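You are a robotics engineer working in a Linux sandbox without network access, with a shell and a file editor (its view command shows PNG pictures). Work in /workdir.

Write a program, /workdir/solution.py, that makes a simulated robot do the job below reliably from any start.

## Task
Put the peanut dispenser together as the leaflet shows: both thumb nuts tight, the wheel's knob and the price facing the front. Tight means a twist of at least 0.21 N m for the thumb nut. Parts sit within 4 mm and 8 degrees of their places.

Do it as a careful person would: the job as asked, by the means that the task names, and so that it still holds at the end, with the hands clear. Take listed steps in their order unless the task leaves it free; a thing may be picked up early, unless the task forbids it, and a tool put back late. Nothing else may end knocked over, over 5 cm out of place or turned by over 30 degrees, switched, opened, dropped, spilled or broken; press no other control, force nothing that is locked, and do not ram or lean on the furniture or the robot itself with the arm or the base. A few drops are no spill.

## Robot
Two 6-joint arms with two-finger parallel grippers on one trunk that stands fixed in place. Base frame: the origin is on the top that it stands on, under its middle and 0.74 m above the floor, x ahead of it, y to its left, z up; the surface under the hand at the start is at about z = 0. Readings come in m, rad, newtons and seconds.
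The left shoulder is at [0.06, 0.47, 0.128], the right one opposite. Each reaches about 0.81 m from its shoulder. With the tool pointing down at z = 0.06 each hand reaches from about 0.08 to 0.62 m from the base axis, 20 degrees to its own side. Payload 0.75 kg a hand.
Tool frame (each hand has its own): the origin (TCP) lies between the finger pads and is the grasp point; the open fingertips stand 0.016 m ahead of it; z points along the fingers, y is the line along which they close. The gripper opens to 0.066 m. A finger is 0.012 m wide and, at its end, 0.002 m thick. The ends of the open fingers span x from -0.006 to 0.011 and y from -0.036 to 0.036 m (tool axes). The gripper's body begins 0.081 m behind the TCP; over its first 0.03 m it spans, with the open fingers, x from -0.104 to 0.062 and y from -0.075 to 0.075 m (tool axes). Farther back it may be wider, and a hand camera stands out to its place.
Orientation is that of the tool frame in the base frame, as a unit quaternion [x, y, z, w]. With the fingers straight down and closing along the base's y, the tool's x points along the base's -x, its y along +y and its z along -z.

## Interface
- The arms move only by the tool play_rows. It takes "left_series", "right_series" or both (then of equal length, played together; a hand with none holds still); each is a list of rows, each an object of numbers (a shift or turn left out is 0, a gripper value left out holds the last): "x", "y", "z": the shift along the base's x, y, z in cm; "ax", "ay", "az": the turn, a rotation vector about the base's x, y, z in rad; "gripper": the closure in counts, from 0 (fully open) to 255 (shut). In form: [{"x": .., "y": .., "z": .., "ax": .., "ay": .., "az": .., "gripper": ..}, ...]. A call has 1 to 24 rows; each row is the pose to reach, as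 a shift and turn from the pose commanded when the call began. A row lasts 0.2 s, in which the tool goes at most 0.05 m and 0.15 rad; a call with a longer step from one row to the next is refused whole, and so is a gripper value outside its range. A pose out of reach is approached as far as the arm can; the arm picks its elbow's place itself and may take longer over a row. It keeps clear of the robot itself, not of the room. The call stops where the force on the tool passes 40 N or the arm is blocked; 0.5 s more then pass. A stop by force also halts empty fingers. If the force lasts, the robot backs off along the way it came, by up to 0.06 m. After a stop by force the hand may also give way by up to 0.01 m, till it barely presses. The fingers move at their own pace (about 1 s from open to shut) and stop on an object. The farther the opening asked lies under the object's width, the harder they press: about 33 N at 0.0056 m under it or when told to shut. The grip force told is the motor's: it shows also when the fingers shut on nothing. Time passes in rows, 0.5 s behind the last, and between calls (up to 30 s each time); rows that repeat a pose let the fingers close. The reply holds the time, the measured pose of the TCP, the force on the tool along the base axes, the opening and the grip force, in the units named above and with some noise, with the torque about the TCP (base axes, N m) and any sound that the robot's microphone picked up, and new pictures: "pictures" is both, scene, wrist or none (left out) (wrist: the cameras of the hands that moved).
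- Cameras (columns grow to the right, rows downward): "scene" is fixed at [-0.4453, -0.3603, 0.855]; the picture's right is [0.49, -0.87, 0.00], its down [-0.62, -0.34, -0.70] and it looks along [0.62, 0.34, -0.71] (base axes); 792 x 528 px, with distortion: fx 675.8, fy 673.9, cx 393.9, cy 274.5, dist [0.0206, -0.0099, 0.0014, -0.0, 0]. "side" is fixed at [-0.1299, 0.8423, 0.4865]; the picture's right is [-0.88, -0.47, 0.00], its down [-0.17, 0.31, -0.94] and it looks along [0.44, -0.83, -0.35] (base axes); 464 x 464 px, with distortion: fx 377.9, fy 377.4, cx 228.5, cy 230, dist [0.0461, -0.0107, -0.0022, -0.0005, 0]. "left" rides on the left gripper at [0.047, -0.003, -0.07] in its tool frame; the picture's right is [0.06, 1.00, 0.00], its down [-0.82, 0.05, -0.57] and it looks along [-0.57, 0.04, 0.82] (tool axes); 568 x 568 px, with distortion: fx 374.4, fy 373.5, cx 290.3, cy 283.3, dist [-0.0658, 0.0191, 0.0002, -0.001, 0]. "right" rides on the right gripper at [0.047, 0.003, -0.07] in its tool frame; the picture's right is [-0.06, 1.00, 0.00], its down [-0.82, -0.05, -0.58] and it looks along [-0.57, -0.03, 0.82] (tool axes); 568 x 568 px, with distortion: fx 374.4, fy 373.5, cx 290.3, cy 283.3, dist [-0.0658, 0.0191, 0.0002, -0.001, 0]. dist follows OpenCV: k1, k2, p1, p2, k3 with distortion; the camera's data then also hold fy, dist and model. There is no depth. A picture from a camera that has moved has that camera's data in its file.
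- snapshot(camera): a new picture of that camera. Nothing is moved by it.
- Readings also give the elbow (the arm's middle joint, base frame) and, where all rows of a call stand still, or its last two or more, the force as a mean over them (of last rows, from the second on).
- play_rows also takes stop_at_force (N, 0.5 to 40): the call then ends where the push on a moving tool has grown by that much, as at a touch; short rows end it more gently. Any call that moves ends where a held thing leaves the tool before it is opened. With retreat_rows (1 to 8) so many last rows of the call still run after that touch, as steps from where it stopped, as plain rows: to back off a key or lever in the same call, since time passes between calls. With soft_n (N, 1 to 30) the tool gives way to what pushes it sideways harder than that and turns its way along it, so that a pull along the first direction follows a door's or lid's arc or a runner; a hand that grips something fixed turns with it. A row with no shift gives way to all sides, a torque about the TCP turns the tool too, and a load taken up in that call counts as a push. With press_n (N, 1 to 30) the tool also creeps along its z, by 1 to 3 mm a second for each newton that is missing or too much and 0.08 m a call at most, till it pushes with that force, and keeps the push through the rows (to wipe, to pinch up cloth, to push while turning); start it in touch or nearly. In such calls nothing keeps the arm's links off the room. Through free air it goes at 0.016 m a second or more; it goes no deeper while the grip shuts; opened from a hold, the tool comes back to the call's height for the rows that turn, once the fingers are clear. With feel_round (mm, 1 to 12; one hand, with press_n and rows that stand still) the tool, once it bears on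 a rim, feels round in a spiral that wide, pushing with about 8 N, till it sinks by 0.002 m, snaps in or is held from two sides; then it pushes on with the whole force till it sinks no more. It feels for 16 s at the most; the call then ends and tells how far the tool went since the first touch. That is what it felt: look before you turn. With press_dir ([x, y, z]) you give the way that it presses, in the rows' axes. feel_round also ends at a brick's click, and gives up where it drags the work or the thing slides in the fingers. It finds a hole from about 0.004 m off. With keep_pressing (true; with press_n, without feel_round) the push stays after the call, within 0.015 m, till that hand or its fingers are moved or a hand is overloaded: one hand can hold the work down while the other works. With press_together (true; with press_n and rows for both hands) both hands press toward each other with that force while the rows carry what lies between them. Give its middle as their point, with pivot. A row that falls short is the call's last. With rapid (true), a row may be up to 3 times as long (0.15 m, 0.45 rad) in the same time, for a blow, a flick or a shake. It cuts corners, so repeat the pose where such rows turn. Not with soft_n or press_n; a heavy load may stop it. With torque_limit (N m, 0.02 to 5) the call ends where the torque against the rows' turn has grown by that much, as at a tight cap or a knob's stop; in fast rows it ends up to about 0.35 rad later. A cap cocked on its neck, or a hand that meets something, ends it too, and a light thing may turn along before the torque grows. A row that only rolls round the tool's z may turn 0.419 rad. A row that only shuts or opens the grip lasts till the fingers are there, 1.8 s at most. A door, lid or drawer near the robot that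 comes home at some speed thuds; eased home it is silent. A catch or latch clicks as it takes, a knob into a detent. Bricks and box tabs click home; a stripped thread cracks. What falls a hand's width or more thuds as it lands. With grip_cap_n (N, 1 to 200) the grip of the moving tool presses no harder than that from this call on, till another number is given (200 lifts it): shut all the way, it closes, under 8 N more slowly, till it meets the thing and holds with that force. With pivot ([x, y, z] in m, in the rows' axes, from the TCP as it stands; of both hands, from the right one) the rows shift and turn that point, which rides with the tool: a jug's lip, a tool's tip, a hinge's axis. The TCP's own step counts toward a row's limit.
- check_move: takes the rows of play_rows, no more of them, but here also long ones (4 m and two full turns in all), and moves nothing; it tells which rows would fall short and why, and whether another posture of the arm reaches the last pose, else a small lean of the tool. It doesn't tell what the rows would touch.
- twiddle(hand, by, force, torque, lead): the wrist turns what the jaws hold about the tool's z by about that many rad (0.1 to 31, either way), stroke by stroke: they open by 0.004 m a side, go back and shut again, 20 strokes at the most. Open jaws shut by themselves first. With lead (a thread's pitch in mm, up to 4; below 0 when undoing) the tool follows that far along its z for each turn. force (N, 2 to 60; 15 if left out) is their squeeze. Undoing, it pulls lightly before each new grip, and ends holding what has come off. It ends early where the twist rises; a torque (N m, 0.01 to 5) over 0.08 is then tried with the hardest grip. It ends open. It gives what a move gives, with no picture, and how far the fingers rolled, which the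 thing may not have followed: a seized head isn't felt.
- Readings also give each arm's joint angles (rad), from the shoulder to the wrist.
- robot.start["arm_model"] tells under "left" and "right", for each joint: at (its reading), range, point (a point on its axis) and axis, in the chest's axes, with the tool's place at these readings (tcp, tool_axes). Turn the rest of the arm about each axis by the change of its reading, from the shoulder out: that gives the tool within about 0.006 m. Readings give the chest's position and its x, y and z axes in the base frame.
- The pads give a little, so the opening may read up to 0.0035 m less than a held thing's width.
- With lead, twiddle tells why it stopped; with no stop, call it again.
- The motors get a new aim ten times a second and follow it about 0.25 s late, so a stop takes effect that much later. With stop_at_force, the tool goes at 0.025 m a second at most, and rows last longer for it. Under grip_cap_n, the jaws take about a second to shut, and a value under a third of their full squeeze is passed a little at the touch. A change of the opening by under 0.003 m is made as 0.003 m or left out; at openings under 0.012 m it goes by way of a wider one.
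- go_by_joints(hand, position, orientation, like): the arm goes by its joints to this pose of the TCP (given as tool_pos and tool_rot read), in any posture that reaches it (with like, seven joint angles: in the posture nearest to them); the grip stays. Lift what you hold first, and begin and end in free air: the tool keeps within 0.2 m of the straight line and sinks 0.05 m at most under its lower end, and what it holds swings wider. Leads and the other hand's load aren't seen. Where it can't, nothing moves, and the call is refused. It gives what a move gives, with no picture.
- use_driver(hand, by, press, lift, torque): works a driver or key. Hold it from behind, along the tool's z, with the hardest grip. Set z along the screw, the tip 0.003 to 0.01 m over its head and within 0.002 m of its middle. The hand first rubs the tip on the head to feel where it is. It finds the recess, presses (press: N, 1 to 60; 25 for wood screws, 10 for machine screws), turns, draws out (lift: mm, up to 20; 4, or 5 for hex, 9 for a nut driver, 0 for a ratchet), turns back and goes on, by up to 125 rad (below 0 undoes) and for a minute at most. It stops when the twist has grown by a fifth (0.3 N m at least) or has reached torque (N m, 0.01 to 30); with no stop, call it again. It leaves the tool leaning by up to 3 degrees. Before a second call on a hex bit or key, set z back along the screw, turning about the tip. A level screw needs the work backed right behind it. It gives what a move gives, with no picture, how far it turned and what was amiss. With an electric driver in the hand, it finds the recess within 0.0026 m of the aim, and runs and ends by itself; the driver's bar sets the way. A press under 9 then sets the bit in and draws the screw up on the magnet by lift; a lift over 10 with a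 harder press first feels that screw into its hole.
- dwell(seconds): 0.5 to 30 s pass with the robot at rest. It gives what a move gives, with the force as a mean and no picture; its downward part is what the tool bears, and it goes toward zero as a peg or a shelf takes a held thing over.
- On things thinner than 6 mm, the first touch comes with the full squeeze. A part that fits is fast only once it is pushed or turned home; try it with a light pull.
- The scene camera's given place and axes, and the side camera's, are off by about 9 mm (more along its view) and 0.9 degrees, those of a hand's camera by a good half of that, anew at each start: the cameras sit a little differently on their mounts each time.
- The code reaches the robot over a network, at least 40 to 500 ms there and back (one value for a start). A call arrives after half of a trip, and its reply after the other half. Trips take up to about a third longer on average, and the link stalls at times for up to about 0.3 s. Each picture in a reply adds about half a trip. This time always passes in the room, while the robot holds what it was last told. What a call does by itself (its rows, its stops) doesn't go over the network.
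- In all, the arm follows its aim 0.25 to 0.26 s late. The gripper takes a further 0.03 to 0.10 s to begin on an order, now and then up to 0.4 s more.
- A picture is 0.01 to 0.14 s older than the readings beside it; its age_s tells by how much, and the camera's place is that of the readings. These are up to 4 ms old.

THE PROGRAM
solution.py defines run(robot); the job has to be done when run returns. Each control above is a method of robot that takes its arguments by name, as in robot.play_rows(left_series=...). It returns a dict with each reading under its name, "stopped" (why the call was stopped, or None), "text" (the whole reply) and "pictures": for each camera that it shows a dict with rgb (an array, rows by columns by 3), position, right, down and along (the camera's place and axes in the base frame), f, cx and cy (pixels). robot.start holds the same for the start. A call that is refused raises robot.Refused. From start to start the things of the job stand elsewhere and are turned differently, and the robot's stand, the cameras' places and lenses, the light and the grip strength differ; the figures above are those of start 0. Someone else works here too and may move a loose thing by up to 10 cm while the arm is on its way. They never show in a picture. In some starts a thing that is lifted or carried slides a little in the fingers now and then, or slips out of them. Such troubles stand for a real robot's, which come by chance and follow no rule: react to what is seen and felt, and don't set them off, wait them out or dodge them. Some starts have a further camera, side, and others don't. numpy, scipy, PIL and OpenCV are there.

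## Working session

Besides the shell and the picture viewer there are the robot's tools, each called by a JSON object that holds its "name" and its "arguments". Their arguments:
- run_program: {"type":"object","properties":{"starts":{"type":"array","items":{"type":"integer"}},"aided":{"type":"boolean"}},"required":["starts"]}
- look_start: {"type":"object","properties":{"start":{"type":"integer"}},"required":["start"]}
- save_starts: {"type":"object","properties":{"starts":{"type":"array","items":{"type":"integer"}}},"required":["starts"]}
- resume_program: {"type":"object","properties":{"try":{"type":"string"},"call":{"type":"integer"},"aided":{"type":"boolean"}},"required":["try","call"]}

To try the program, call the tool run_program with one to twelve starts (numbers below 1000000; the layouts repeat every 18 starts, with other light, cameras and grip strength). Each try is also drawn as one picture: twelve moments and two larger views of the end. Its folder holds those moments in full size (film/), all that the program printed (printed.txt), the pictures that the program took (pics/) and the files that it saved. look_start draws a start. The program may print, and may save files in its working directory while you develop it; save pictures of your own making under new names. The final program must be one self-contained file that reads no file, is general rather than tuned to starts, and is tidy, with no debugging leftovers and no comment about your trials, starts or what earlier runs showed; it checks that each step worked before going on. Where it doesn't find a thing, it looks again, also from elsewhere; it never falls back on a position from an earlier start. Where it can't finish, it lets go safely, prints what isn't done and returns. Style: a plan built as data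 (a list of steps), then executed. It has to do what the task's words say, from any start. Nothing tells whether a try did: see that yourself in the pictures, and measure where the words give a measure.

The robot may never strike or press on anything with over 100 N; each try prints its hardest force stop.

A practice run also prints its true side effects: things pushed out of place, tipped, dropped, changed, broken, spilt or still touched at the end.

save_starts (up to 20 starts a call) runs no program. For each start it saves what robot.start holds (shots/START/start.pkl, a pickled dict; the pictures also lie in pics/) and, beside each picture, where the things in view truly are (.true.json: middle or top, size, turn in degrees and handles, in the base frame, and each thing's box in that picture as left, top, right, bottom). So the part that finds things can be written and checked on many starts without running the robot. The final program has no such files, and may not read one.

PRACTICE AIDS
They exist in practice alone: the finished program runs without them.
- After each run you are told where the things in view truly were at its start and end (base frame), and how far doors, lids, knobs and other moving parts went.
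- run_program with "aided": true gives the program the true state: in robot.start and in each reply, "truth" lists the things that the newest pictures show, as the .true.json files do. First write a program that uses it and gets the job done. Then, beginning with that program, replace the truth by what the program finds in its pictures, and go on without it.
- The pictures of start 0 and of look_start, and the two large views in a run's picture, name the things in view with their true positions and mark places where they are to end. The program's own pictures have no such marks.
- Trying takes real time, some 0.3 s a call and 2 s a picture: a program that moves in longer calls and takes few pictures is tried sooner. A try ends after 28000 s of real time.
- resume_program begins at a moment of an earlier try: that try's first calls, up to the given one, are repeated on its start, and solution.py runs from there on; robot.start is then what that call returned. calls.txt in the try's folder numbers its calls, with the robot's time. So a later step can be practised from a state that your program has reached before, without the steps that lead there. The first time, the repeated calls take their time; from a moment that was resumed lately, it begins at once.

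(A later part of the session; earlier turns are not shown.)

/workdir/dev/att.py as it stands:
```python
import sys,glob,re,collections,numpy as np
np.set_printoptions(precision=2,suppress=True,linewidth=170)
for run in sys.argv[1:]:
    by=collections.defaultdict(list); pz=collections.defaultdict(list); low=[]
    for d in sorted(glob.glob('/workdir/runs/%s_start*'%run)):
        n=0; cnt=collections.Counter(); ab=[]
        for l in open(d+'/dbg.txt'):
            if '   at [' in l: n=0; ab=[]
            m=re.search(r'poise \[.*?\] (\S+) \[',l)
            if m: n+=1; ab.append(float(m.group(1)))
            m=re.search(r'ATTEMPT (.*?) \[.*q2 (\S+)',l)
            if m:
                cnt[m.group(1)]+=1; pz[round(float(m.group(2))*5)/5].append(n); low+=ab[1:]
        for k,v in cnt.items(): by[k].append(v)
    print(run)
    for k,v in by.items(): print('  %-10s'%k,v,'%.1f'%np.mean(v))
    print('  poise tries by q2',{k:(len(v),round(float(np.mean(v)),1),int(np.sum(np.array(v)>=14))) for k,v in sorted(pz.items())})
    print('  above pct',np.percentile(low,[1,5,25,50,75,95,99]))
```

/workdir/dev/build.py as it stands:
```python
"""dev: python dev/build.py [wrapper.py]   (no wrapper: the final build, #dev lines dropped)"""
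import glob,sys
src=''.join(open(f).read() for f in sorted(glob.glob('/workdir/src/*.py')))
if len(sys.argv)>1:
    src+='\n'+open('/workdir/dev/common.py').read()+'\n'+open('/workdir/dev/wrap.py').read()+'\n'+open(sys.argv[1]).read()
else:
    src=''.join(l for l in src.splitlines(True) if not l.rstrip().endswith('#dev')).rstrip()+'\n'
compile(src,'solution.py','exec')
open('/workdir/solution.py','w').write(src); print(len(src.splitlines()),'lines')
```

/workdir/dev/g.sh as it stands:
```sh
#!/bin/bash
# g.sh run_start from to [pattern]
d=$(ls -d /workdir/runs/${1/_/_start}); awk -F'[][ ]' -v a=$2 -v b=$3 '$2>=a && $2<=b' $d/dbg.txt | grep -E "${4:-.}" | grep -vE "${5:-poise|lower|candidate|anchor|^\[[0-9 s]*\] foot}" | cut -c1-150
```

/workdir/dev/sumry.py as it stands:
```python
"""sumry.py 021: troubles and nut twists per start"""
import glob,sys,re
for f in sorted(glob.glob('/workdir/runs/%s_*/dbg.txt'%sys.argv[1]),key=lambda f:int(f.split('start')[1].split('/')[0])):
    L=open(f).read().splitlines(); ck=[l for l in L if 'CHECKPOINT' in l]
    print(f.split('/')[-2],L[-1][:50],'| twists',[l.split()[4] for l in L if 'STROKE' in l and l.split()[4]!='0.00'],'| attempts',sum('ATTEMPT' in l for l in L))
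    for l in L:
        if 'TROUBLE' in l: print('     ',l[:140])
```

```bash
cd /workdir && python dev/build.py && python dev/sumry.py 031; python dev/att.py 031 | head -13; dev/g.sh 031_99 200 2400 "FETCH|TROUBLE|found|gripped|CHECK|placed|STROKE|twists" XXX | cut -c1-170 | head -150
```

```text
2029 lines
031_start97 [940 1501s] END real 1787s cpu 88s | twists ['0.34', '0.41'] | attempts 22
031_start98 [879 1454s] END real 1755s cpu 73s | twists ['0.37', '0.37'] | attempts 21
031_start99 [2375 3084s] END real 3906s cpu 95s | twists ['0.12', '0.24', '0.17', '0.17', '0.17', '0.18', '0.20', '0.16', '0.15', '0.18', '0.16', '0.18', '0.18', '0.15', '0.18', '0.18', '0.17', '0.14', '0.22', '0.15', '0.16', '0.21', '0.21', '0.19', '0.20', '0.18', '0.21', '0.19', '0.21', '0.16', '0.20', '0.14', '0.20', '0.15', '0.23', '0.18', '0.19', '0.17', '0.18', '0.18', '0.16', '0.18', '0.17', '0.20', '0.18', '0.18', '0.18', '0.15', '0.16', '0.18', '0.22', '0.18', '0.23', '0.20', '0.18', '0.18', '0.21', '0.19', '0.16', '0.17', '0.15', '0.18', '0.12', '0.15', '0.22', '0.20', '0.19', '0.16', '0.23', '0.20', '0.19', '0.18', '0.21', '0.18', '0.18', '0.15', '0.22', '0.21', '0.23', '0.15', '0.22', '0.25', '0.16'] | attempts 9
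      [297 479s] TROUBLE the left arm stopped: stopped in row 7 (left hand): the held thing left the tool; the commanded pose is now the measured 
      [918 1313s] TROUBLE the nut does not get tight
      [1553 2059s] TROUBLE the nut does not get tight
      [2208 2830s] TROUBLE the nut does not get tight
      [2357 3043s] TROUBLE no hand can get at the nut
      [2361 3062s] TROUBLE no hand can get at the nut
      [2364 3066s] TROUBLE no hand can get at the nut
      [2367 3070s] TROUBLE no hand can get at the nut
      [2370 3073s] TROUBLE no hand can get at the nut
      [2373 3077s] TROUBLE no hand can get at the nut
031_start100 [1062 2249s] END real 2497s cpu 126s | twists ['0.36', '0.43'] | attempts 23
      [732 1548s] TROUBLE not in its seat: the hopper
      [842 1772s] TROUBLE nothing bears the hopper where its seat should be
031_start101 [960 1949s] END real 2223s cpu 146s | twists ['0.39', '0.38'] | attempts 21
      [180 393s] TROUBLE the cup is not where it was
031_start102 [871 1784s] END real 2019s cpu 76s | twists ['0.38', '0.37'] | attempts 17
031_start103 [1140 1916s] END real 2135s cpu 114s | twists ['0.38', '0.38'] | attempts 20
      [54 131s] TROUBLE the dish is not where it was
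031_start104 [952 1838s] END real 2140s cpu 97s | twists ['0.35', '0.38'] | attempts 21
031_start105 [998 1786s] END real 2038s cpu 83s | twists ['0.37', '0.34'] | attempts 19
031_start106 [804 1755s] END real 1975s cpu 67s | twists ['0.39', '0.40'] | attempts 15
031_start107 [927 1653s] END real 1924s cpu 91s | twists ['0.34', '0.34'] | attempts 18
      [798 1416s] TROUBLE the lid is not where it was
031_start108 [912 1542s] END real 1804s cpu 77s | twists ['0.34', '0.29', '0.29'] | attempts 16
031
  dish       [3, 2, 1, 1, 2, 1, 1, 1, 1, 3, 2, 1] 1.6
  cup        [2, 2, 2, 2, 2, 2, 2, 2, 2, 3, 3, 2] 2.2
  bridge     [2, 4, 2, 2, 6, 4, 2, 4, 2, 4, 5, 5] 3.5
  left nut   [1, 2, 1, 1, 1, 2, 1, 1, 1, 1, 1, 1] 1.2
  right nut  [1, 1, 1, 4, 1, 1, 1, 1, 1, 1, 1] 1.3
  spout      [2, 2, 2, 2, 2, 2, 2, 2, 2, 2, 2] 2.0
  housing    [1, 3, 1, 1, 2, 1, 1, 2, 1, 1, 1] 1.4
  wheel      [2, 2, 2, 2, 2, 2, 2, 2, 2, 2, 2] 2.0
  hopper     [5, 1, 1, 1, 1, 1, 1, 1, 1, 1, 1] 1.4
  lid        [1, 1, 1, 1, 1, 1, 1, 1, 1, 1, 1] 1.0
  plate      [3, 1, 3, 3, 1, 2, 1, 1, 2, 3, 2] 2.0
  poise tries by q2 {1.2: (13, 6.7, 1), 1.4: (123, 5.4, 18), 1.6: (55, 4.7, 4), 1.8: (20, 6.7, 3), 2.0: (8, 7.6, 1), 2.2: (3, 2.7, 0)}
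[271 444s] placed bridge 0.73 575 0.90 -0.80 [ 0.19 -0.89 -0.86 -0.11 -0.    0.05]
[271 444s] CHECKPOINT 3 left nut call 271 real 585s cpu 39s
[271 444s] FETCH left nut nut left tilt 20 [0.87, 0.87] None
[294 473s] gripped 28.80 32.60 [ 2.07  0.   -1.12  0.    0.   -0.  ]
[297 479s] TROUBLE the left arm stopped: stopped in row 7 (left hand): the held thing left the tool; the commanded pose is now the measured one
[303 489s] placed bridge 0.76 673 0.55 -0.25 [ 0.54  0.08 -0.3  -0.07  0.02 -0.05]
[303 489s] CHECKPOINT 4 left nut call 303 real 626s cpu 40s
[303 489s] FETCH left nut nut left tilt 20 [0.87] None
[317 509s] gripped 27.90 32.50 [-0.08  0.   -0.75 -0.    0.    0.  ]
[345 544s] placed nut 0.86 78 0.27 7.77 [ 0.08 -0.26  7.69  0.09 -0.3  -0.04]
[355 565s] STROKE 7.39 0.00 28.80 2.47 [ 0.07 -0.12  9.55] q2 1.10
[371 598s] STROKE 6.46 0.00 27.10 2.47 [ 2.61 -0.99  8.34] q2 1.08
[383 627s] STROKE 5.38 0.00 26.80 2.47 [ 1.11 -0.17 11.09] q2 1.08
[395 655s] STROKE 4.39 0.00 26.80 2.47 [ 0.37 -0.06  8.16] q2 1.10
[406 682s] STROKE 3.20 0.00 26.80 2.47 [ 0.13 -0.32  5.98] q2 1.09
[417 709s] STROKE 2.21 0.00 26.80 2.47 [ 0.48 -0.09  9.33] q2 1.10
[439 750s]    twists [ 0.   -0.01 -0.02 -0.03 -0.06 -0.01 -0.02  0.03  0.09  0.1   0.14]
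[439 750s] STROKE 0.98 0.12 26.80 2.16 [-0.54  0.15  5.57] q2 1.11
[462 783s]    twists [ 0.    0.01 -0.02 -0.05  0.01 -0.01  0.06  0.1   0.12  0.22  0.25]
[462 783s] STROKE 0.01 0.24 26.80 -2.49 [-0.44 -0.23 10.45] q2 1.12
[485 809s]    twists [ 0.    0.12  0.08  0.06 -0.03 -0.03 -0.01 -0.05  0.04  0.11  0.22]
[485 809s] STROKE 0.04 0.17 26.80 -2.52 [ 0.1  -0.42 10.67] q2 1.12
[509 837s]    twists [ 0.    0.15  0.13  0.09  0.   -0.06 -0.05 -0.06  0.03  0.13  0.21]
[509 837s] STROKE -0.12 0.17 26.80 -2.52 [-0.31 -0.45 10.06] q2 1.12
[530 861s]    twists [ 0.    0.1   0.04 -0.05 -0.05 -0.01 -0.01  0.    0.08  0.15  0.19]
[530 861s] STROKE -0.34 0.17 26.80 -2.53 [-0.   -1.33  9.77] q2 1.11
[554 889s]    twists [ 0.   -0.02 -0.01 -0.06 -0.06  0.04  0.06  0.08  0.18  0.15  0.21]
[554 889s] STROKE -0.20 0.18 26.80 -2.51 [-0.56 -2.16 11.83] q2 1.11
[576 915s]    twists [ 0.    0.16  0.15  0.09 -0.02 -0.01 -0.05 -0.03  0.03  0.16  0.23]
[576 915s] STROKE -0.11 0.20 26.80 -2.52 [-0.4  -0.9  11.02] q2 1.12
[603 946s]    twists [ 0.    0.11  0.11  0.11  0.03  0.03 -0.05 -0.01  0.04  0.16  0.16]
[603 946s] STROKE -0.26 0.16 26.80 -2.54 [ 0.19 -0.09 13.48] q2 1.12
[625 972s]    twists [ 0.    0.12  0.08  0.05  0.    0.02 -0.01 -0.06  0.09  0.13  0.16]
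[625 972s] STROKE -0.15 0.15 26.80 -2.54 [ 0.42 -0.58 10.05] q2 1.11
[646 997s]    twists [ 0.    0.11  0.09 -0.03 -0.06 -0.04 -0.04  0.03  0.09  0.16  0.21]
[646 997s] STROKE -0.21 0.18 26.80 -2.53 [ 0.12 -0.96 10.21] q2 1.11
[666 1020s]    twists [ 0.    0.16  0.13  0.09  0.07 -0.04  0.    0.    0.    0.14  0.18]
[666 1020s] STROKE -0.28 0.16 26.80 -2.53 [-0.02  0.56 10.12] q2 1.11
[686 1043s]    twists [ 0.    0.06  0.11 -0.05 -0.04 -0.03  0.01  0.01  0.16  0.15  0.21]
[686 1043s] STROKE -0.34 0.18 26.80 -2.53 [-0.   -1.22  9.73] q2 1.10
[709 1069s]    twists [ 0.    0.09 -0.06 -0.03 -0.02 -0.04 -0.02  0.05  0.15  0.2   0.17]
[709 1069s] STROKE -0.40 0.18 26.80 -2.52 [ 0.09 -2.02 11.41] q2 1.10
[730 1093s]    twists [ 0.    0.11  0.06  0.   -0.05 -0.05 -0.05  0.03  0.09  0.12  0.17]
[730 1093s] STROKE -0.26 0.15 26.80 -2.53 [ 0.14 -1.28 10.83] q2 1.10
[752 1119s]    twists [ 0.    0.1  -0.05 -0.04 -0.01 -0.03 -0.02  0.04  0.09  0.17  0.19]
[752 1119s] STROKE -0.30 0.18 26.80 -2.53 [ 0.09 -1.65  9.93] q2 1.11
[775 1146s]    twists [ 0.    0.1   0.1  -0.06 -0.05 -0.05 -0.04  0.03  0.12  0.15  0.21]
[775 1146s] STROKE -0.28 0.18 26.80 -2.52 [ 0.32 -1.42 11.6 ] q2 1.10
[798 1172s]    twists [ 0.    0.13  0.21  0.11  0.01 -0.04 -0.03 -0.05 -0.06  0.05  0.19]
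[798 1172s] STROKE -0.25 0.17 26.80 -2.53 [ 0.04 -1.3   9.82] q2 1.11
[825 1204s]    twists [ 0.    0.12  0.14  0.08  0.   -0.01 -0.03 -0.02  0.    0.07  0.2 ]
[825 1204s] STROKE -0.37 0.14 26.80 -2.54 [ 0.14 -0.58  8.24] q2 1.10
[845 1228s]    twists [ 0.    0.08 -0.05 -0.05 -0.04 -0.03  0.02  0.08  0.14  0.2   0.24]
[845 1228s] STROKE -0.28 0.22 26.80 -2.52 [ 0.01 -1.72 11.48] q2 1.09
[869 1255s]    twists [ 0.    0.16  0.15  0.08  0.05  0.06 -0.02 -0.02 -0.01  0.09  0.19]
[869 1255s] STROKE -0.25 0.15 26.80 -2.52 [0.06 0.43 9.61] q2 1.12
[893 1283s]    twists [ 0.    0.17  0.13  0.   -0.04 -0.02 -0.05  0.03  0.09  0.12  0.2 ]
[893 1283s] STROKE -0.41 0.16 26.80 -2.53 [-0.03 -1.52 11.72] q2 1.11
[914 1307s]    twists [ 0.    0.14  0.14 -0.05 -0.05 -0.05 -0.03 -0.01  0.05  0.16  0.25]
[914 1307s] STROKE -0.17 0.21 26.80 -2.53 [-0.1  -1.83 10.7 ] q2 1.10
[918 1313s] TROUBLE the nut does not get tight
[925 1325s] placed nut 0.89 108 0.22 0.09 [-0.15 -0.07 -0.03  0.18 -0.42 -0.02]
[925 1325s] CHECKPOINT 5 left nut call 925 real 1662s cpu 52s
[945 1353s]    twists [ 0.    0.13  0.11 -0.03 -0.06 -0.06 -0.05  0.07  0.17  0.18  0.24]
[945 1353s] STROKE -0.17 0.21 26.80 -2.51 [ 0.11 -1.19 10.  ] q2 1.12
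[971 1383s]    twists [ 0.    0.12  0.05  0.03 -0.03 -0.05 -0.05  0.05  0.07  0.2   0.18]
[971 1383s] STROKE -0.06 0.19 26.80 -2.53 [ 0.09 -0.24  8.84] q2 1.12
[992 1407s]    twists [ 0.    0.16  0.09  0.08  0.    0.   -0.03 -0.04  0.04  0.18  0.22]
[992 1407s] STROKE -0.12 0.20 26.80 -2.53 [ 0.16 -0.14 10.14] q2 1.12
[1015 1434s]    twists [ 0.    0.08  0.1  -0.02 -0.05 -0.03 -0.04 -0.01  0.09  0.17  0.19]
[1015 1434s] STROKE -0.17 0.18 26.80 -2.53 [-0.05 -1.11 10.21] q2 1.12
[1036 1459s]    twists [ 0.   -0.04 -0.06  0.01  0.02  0.11  0.1   0.12  0.14  0.21  0.21]
[1036 1459s] STROKE -0.14 0.21 26.80 -2.52 [-0.06 -2.11  9.41] q2 1.11
[1056 1482s]    twists [ 0.    0.14  0.06  0.08 -0.02 -0.03 -0.03 -0.01  0.1   0.16  0.22]
[1056 1482s] STROKE -0.19 0.19 26.80 -2.54 [-0.11 -0.18  8.92] q2 1.11
[1083 1513s]    twists [ 0.    0.1   0.13  0.03  0.01 -0.01 -0.02 -0.03  0.07  0.2   0.22]
[1083 1513s] STROKE -0.24 0.21 26.80 -2.52 [ 0.15 -0.01 10.27] q2 1.12
[1108 1542s]    twists [ 0.   -0.04 -0.06 -0.04 -0.01 -0.03  0.05  0.12  0.12  0.15  0.18]
[1108 1542s] STROKE -0.17 0.16 26.80 -2.53 [ 0.12 -2.03 12.39] q2 1.10
[1130 1568s]    twists [ 0.    0.08 -0.06 -0.05 -0.03 -0.02  0.02  0.07  0.1   0.19  0.2 ]
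[1130 1568s] STROKE -0.02 0.20 26.80 -2.52 [ 0.32 -1.83 10.41] q2 1.11
[1151 1592s]    twists [ 0.    0.15  0.12 -0.02 -0.05 -0.04 -0.03 -0.01  0.08  0.08  0.18]
[1151 1592s] STROKE -0.14 0.14 26.80 -2.53 [ 0.01 -1.83  9.79] q2 1.10
[1173 1618s]    twists [ 0.   -0.05  0.01 -0.04 -0.05  0.03  0.09  0.09  0.14  0.15  0.25]
[1173 1618s] STROKE -0.14 0.20 26.80 -2.52 [-0.04 -1.15 10.31] q2 1.12
[1193 1641s]    twists [ 0.    0.07  0.1   0.03 -0.01 -0.02 -0.02 -0.04  0.03  0.12  0.18]
[1193 1641s] STROKE -0.20 0.15 26.80 -2.52 [ 0.27 -0.42  9.76] q2 1.12
[1219 1671s]    twists [ 0.   -0.05 -0.03 -0.02 -0.04  0.    0.04  0.1   0.13  0.23  0.23]
[1219 1671s] STROKE -0.25 0.23 26.80 -2.52 [ 0.1  -2.06 11.66] q2 1.11
[1246 1703s]    twists [ 0.    0.   -0.06  0.    0.    0.06  0.07  0.12  0.12  0.16  0.2 ]
[1246 1703s] STROKE -0.08 0.18 26.80 -2.53 [-0.02 -2.71 11.23] q2 1.10
[1268 1729s]    twists [ 0.    0.03  0.06 -0.01 -0.05 -0.06 -0.01  0.05  0.08  0.14  0.24]
[1268 1729s] STROKE -0.09 0.19 26.80 -2.52 [-0.06 -1.01 10.7 ] q2 1.12
[1290 1754s]    twists [ 0.    0.11  0.13  0.    0.02 -0.05 -0.01  0.01  0.11  0.16  0.19]
[1290 1754s] STROKE -0.24 0.17 26.80 -2.52 [ 0.23 -1.22 11.49] q2 1.11
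[1312 1780s]    twists [ 0.    0.15  0.09  0.01  0.02  0.04 -0.03 -0.03  0.09  0.15  0.22]
[1312 1780s] STROKE -0.26 0.18 26.80 -2.54 [ 0.19 -0.21 11.24] q2 1.12
[1334 1805s]    twists [ 0.    0.12  0.09  0.1   0.01  0.01 -0.05  0.03  0.13  0.18  0.19]
[1334 1805s] STROKE -0.21 0.18 26.80 -2.53 [ 0.16 -0.29 11.25] q2 1.10
[1354 1828s]    twists [ 0.    0.17  0.11  0.04  0.    0.02  0.   -0.02  0.07  0.15  0.17]
[1354 1828s] STROKE -0.28 0.16 26.80 -2.53 [0.08 0.33 9.96] q2 1.13
[1374 1851s]    twists [ 0.    0.18  0.15 -0.03 -0.05 -0.04 -0.04 -0.01  0.05  0.13  0.23]
[1374 1851s] STROKE -0.31 0.18 26.80 -2.53 [ 0.01 -1.74 10.52] q2 1.12
[1399 1880s]    twists [ 0.    0.11  0.07 -0.01 -0.03 -0.04 -0.02  0.04  0.14  0.16  0.19]
[1399 1880s] STROKE -0.24 0.17 26.80 -2.53 [ 0.   -1.02  9.96] q2 1.12
[1419 1903s]    twists [ 0.    0.15  0.13  0.09  0.01 -0.06 -0.03 -0.06  0.03  0.17  0.22]
[1419 1903s] STROKE -0.31 0.20 26.80 -2.53 [-0.31 -0.3  11.44] q2 1.12
[1443 1931s]    twists [ 0.    0.14  0.1  -0.02 -0.05 -0.03 -0.02  0.02  0.08  0.16  0.2 ]
[1443 1931s] STROKE -0.17 0.18 26.80 -2.53 [ 0.13 -1.6  11.16] q2 1.11
[1464 1956s]    twists [ 0.    0.08 -0.02 -0.05  0.01  0.   -0.01  0.07  0.11  0.18  0.19]
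[1464 1956s] STROKE -0.16 0.18 26.80 -2.53 [-0.18 -1.64  9.79] q2 1.10
[1484 1979s]    twists [ 0.    0.07 -0.03 -0.06 -0.06 -0.04 -0.05  0.02  0.12  0.16  0.21]
[1484 1979s] STROKE -0.19 0.18 26.80 -2.54 [ 0.06 -1.52 11.71] q2 1.12
[1507 2006s]    twists [ 0.   -0.04 -0.04 -0.05  0.01  0.01  0.03  0.08  0.09  0.13  0.17]
[1507 2006s] STROKE -0.10 0.15 26.80 -2.52 [ 0.02 -1.02  9.81] q2 1.13
[1528 2030s]    twists [ 0.    0.17  0.14  0.08  0.04  0.01 -0.05 -0.02  0.03  0.14  0.17]
[1528 2030s] STROKE -0.24 0.16 26.80 -2.53 [ 0.34 -0.09  9.74] q2 1.13
[1549 2054s]    twists [ 0.    0.14  0.11  0.06 -0.05 -0.05 -0.06 -0.03  0.08  0.15  0.21]
[1549 2054s] STROKE -0.31 0.18 26.80 -2.53 [ 0.02 -0.48  9.39] q2 1.13
[1553 2059s] TROUBLE the nut does not get tight
[1560 2072s] placed nut 0.88 108 0.19 0.12 [-0.12 -0.08  0.01  0.19 -0.37 -0.04]
[1560 2072s] CHECKPOINT 6 left nut call 1560 real 2630s cpu 63s
[1580 2100s]    twists [ 0.    0.12  0.06  0.04 -0.05 -0.05 -0.04  0.01  0.14  0.2   0.24]
[1580 2100s] STROKE -0.14 0.22 26.80 -2.52 [-0.29 -0.78  8.59] q2 1.13
[1606 2130s]    twists [ 0.    0.12  0.01 -0.06 -0.01 -0.02  0.02  0.02  0.08  0.18  0.18]
[1606 2130s] STROKE -0.26 0.18 26.80 -2.54 [ 0.25 -1.24 10.38] q2 1.13
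[1629 2157s]    twists [ 0.   -0.06 -0.05 -0.03  0.03  0.06  0.09  0.11  0.17  0.23  0.24]
[1629 2157s] STROKE -0.28 0.23 26.80 -2.53 [-0.03 -1.85 12.81] q2 1.12
[1650 2182s]    twists [ 0.    0.09  0.08 -0.03 -0.03 -0.05 -0.04  0.07  0.12  0.17  0.23]
[1650 2182s] STROKE -0.14 0.20 26.80 -2.52 [ 0.06 -0.22 10.82] q2 1.13
[1674 2210s]    twists [ 0.    0.13  0.05 -0.03 -0.06 -0.04 -0.02  0.05  0.12  0.17  0.2 ]
[1674 2210s] STROKE -0.35 0.18 26.80 -2.52 [-0.15 -0.53 10.86] q2 1.13
[1701 2241s]    twists [ 0.   -0.04 -0.05 -0.05 -0.02  0.04  0.05  0.11  0.13  0.14  0.22]
[1701 2241s] STROKE -0.28 0.18 26.80 -2.53 [ 0.28 -2.12 11.43] q2 1.12
[1724 2268s]    twists [ 0.    0.1  -0.05 -0.05 -0.02 -0.01 -0.01  0.04  0.11  0.22  0.19]
[1724 2268s] STROKE -0.10 0.21 26.80 -2.54 [-0.18 -2.57 12.18] q2 1.12
[1748 2296s]    twists [ 0.    0.08  0.06  0.02 -0.02  0.   -0.04  0.01  0.11  0.17  0.21]
[1748 2296s] STROKE -0.07 0.19 26.80 -2.53 [ 0.02 -0.15 10.4 ] q2 1.13
[1768 2318s]    twists [ 0.    0.09  0.   -0.04 -0.06 -0.02 -0.01  0.09  0.12  0.15  0.18]
[1768 2318s] STROKE -0.23 0.16 26.80 -2.53 [ 0.11 -1.42 10.58] q2 1.12
[1791 2345s]    twists [ 0.    0.11  0.1  -0.04 -0.02 -0.06 -0.02  0.03  0.14  0.16  0.17]
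[1791 2345s] STROKE -0.20 0.17 26.80 -2.52 [ 0.16 -1.02 10.45] q2 1.12
[1813 2370s]    twists [ 0.    0.07  0.07  0.01 -0.01 -0.01 -0.05  0.05  0.13  0.16  0.13]
[1813 2370s] STROKE -0.24 0.15 26.80 -2.53 [ 0.18 -0.57  9.65] q2 1.13
[1833 2393s]    twists [ 0.    0.06  0.   -0.06 -0.05 -0.04  0.03  0.06  0.1   0.15  0.22]
[1833 2393s] STROKE -0.29 0.18 26.80 -2.53 [-0.07 -1.   10.44] q2 1.12
[1860 2426s]    twists [ 0.    0.11  0.13  0.09  0.05 -0.06 -0.04  0.04 -0.04  0.04  0.19]
[1860 2426s] STROKE -0.19 0.12 26.80 -2.54 [-0.14  1.21  8.83] q2 1.12
[1880 2448s]    twists [ 0.    0.09  0.07 -0.01 -0.05 -0.04  0.    0.03  0.09  0.13  0.18]
[1880 2448s] STROKE -0.24 0.15 26.80 -2.53 [-0.06 -0.67  9.4 ] q2 1.13
```

```bash
cd /workdir && ls && wc -l src/* && ls runs | tail -15
```

```text
backup
dev
falls
pics
runs
shots
solution.py
src
start0
v
   108 src/10_geometry.py
   227 src/20_shapes.py
   177 src/30_vision.py
   285 src/40_arm.py
    92 src/50_plan.py
   327 src/60_world.py
   167 src/65_finder.py
    52 src/70_calibration.py
   626 src/80_job.py
  2061 total
030_start94
030_start95
030_start96
031_start100
031_start101
031_start102
031_start103
031_start104
031_start105
031_start106
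031_start107
031_start108
031_start97
031_start98
031_start99
```

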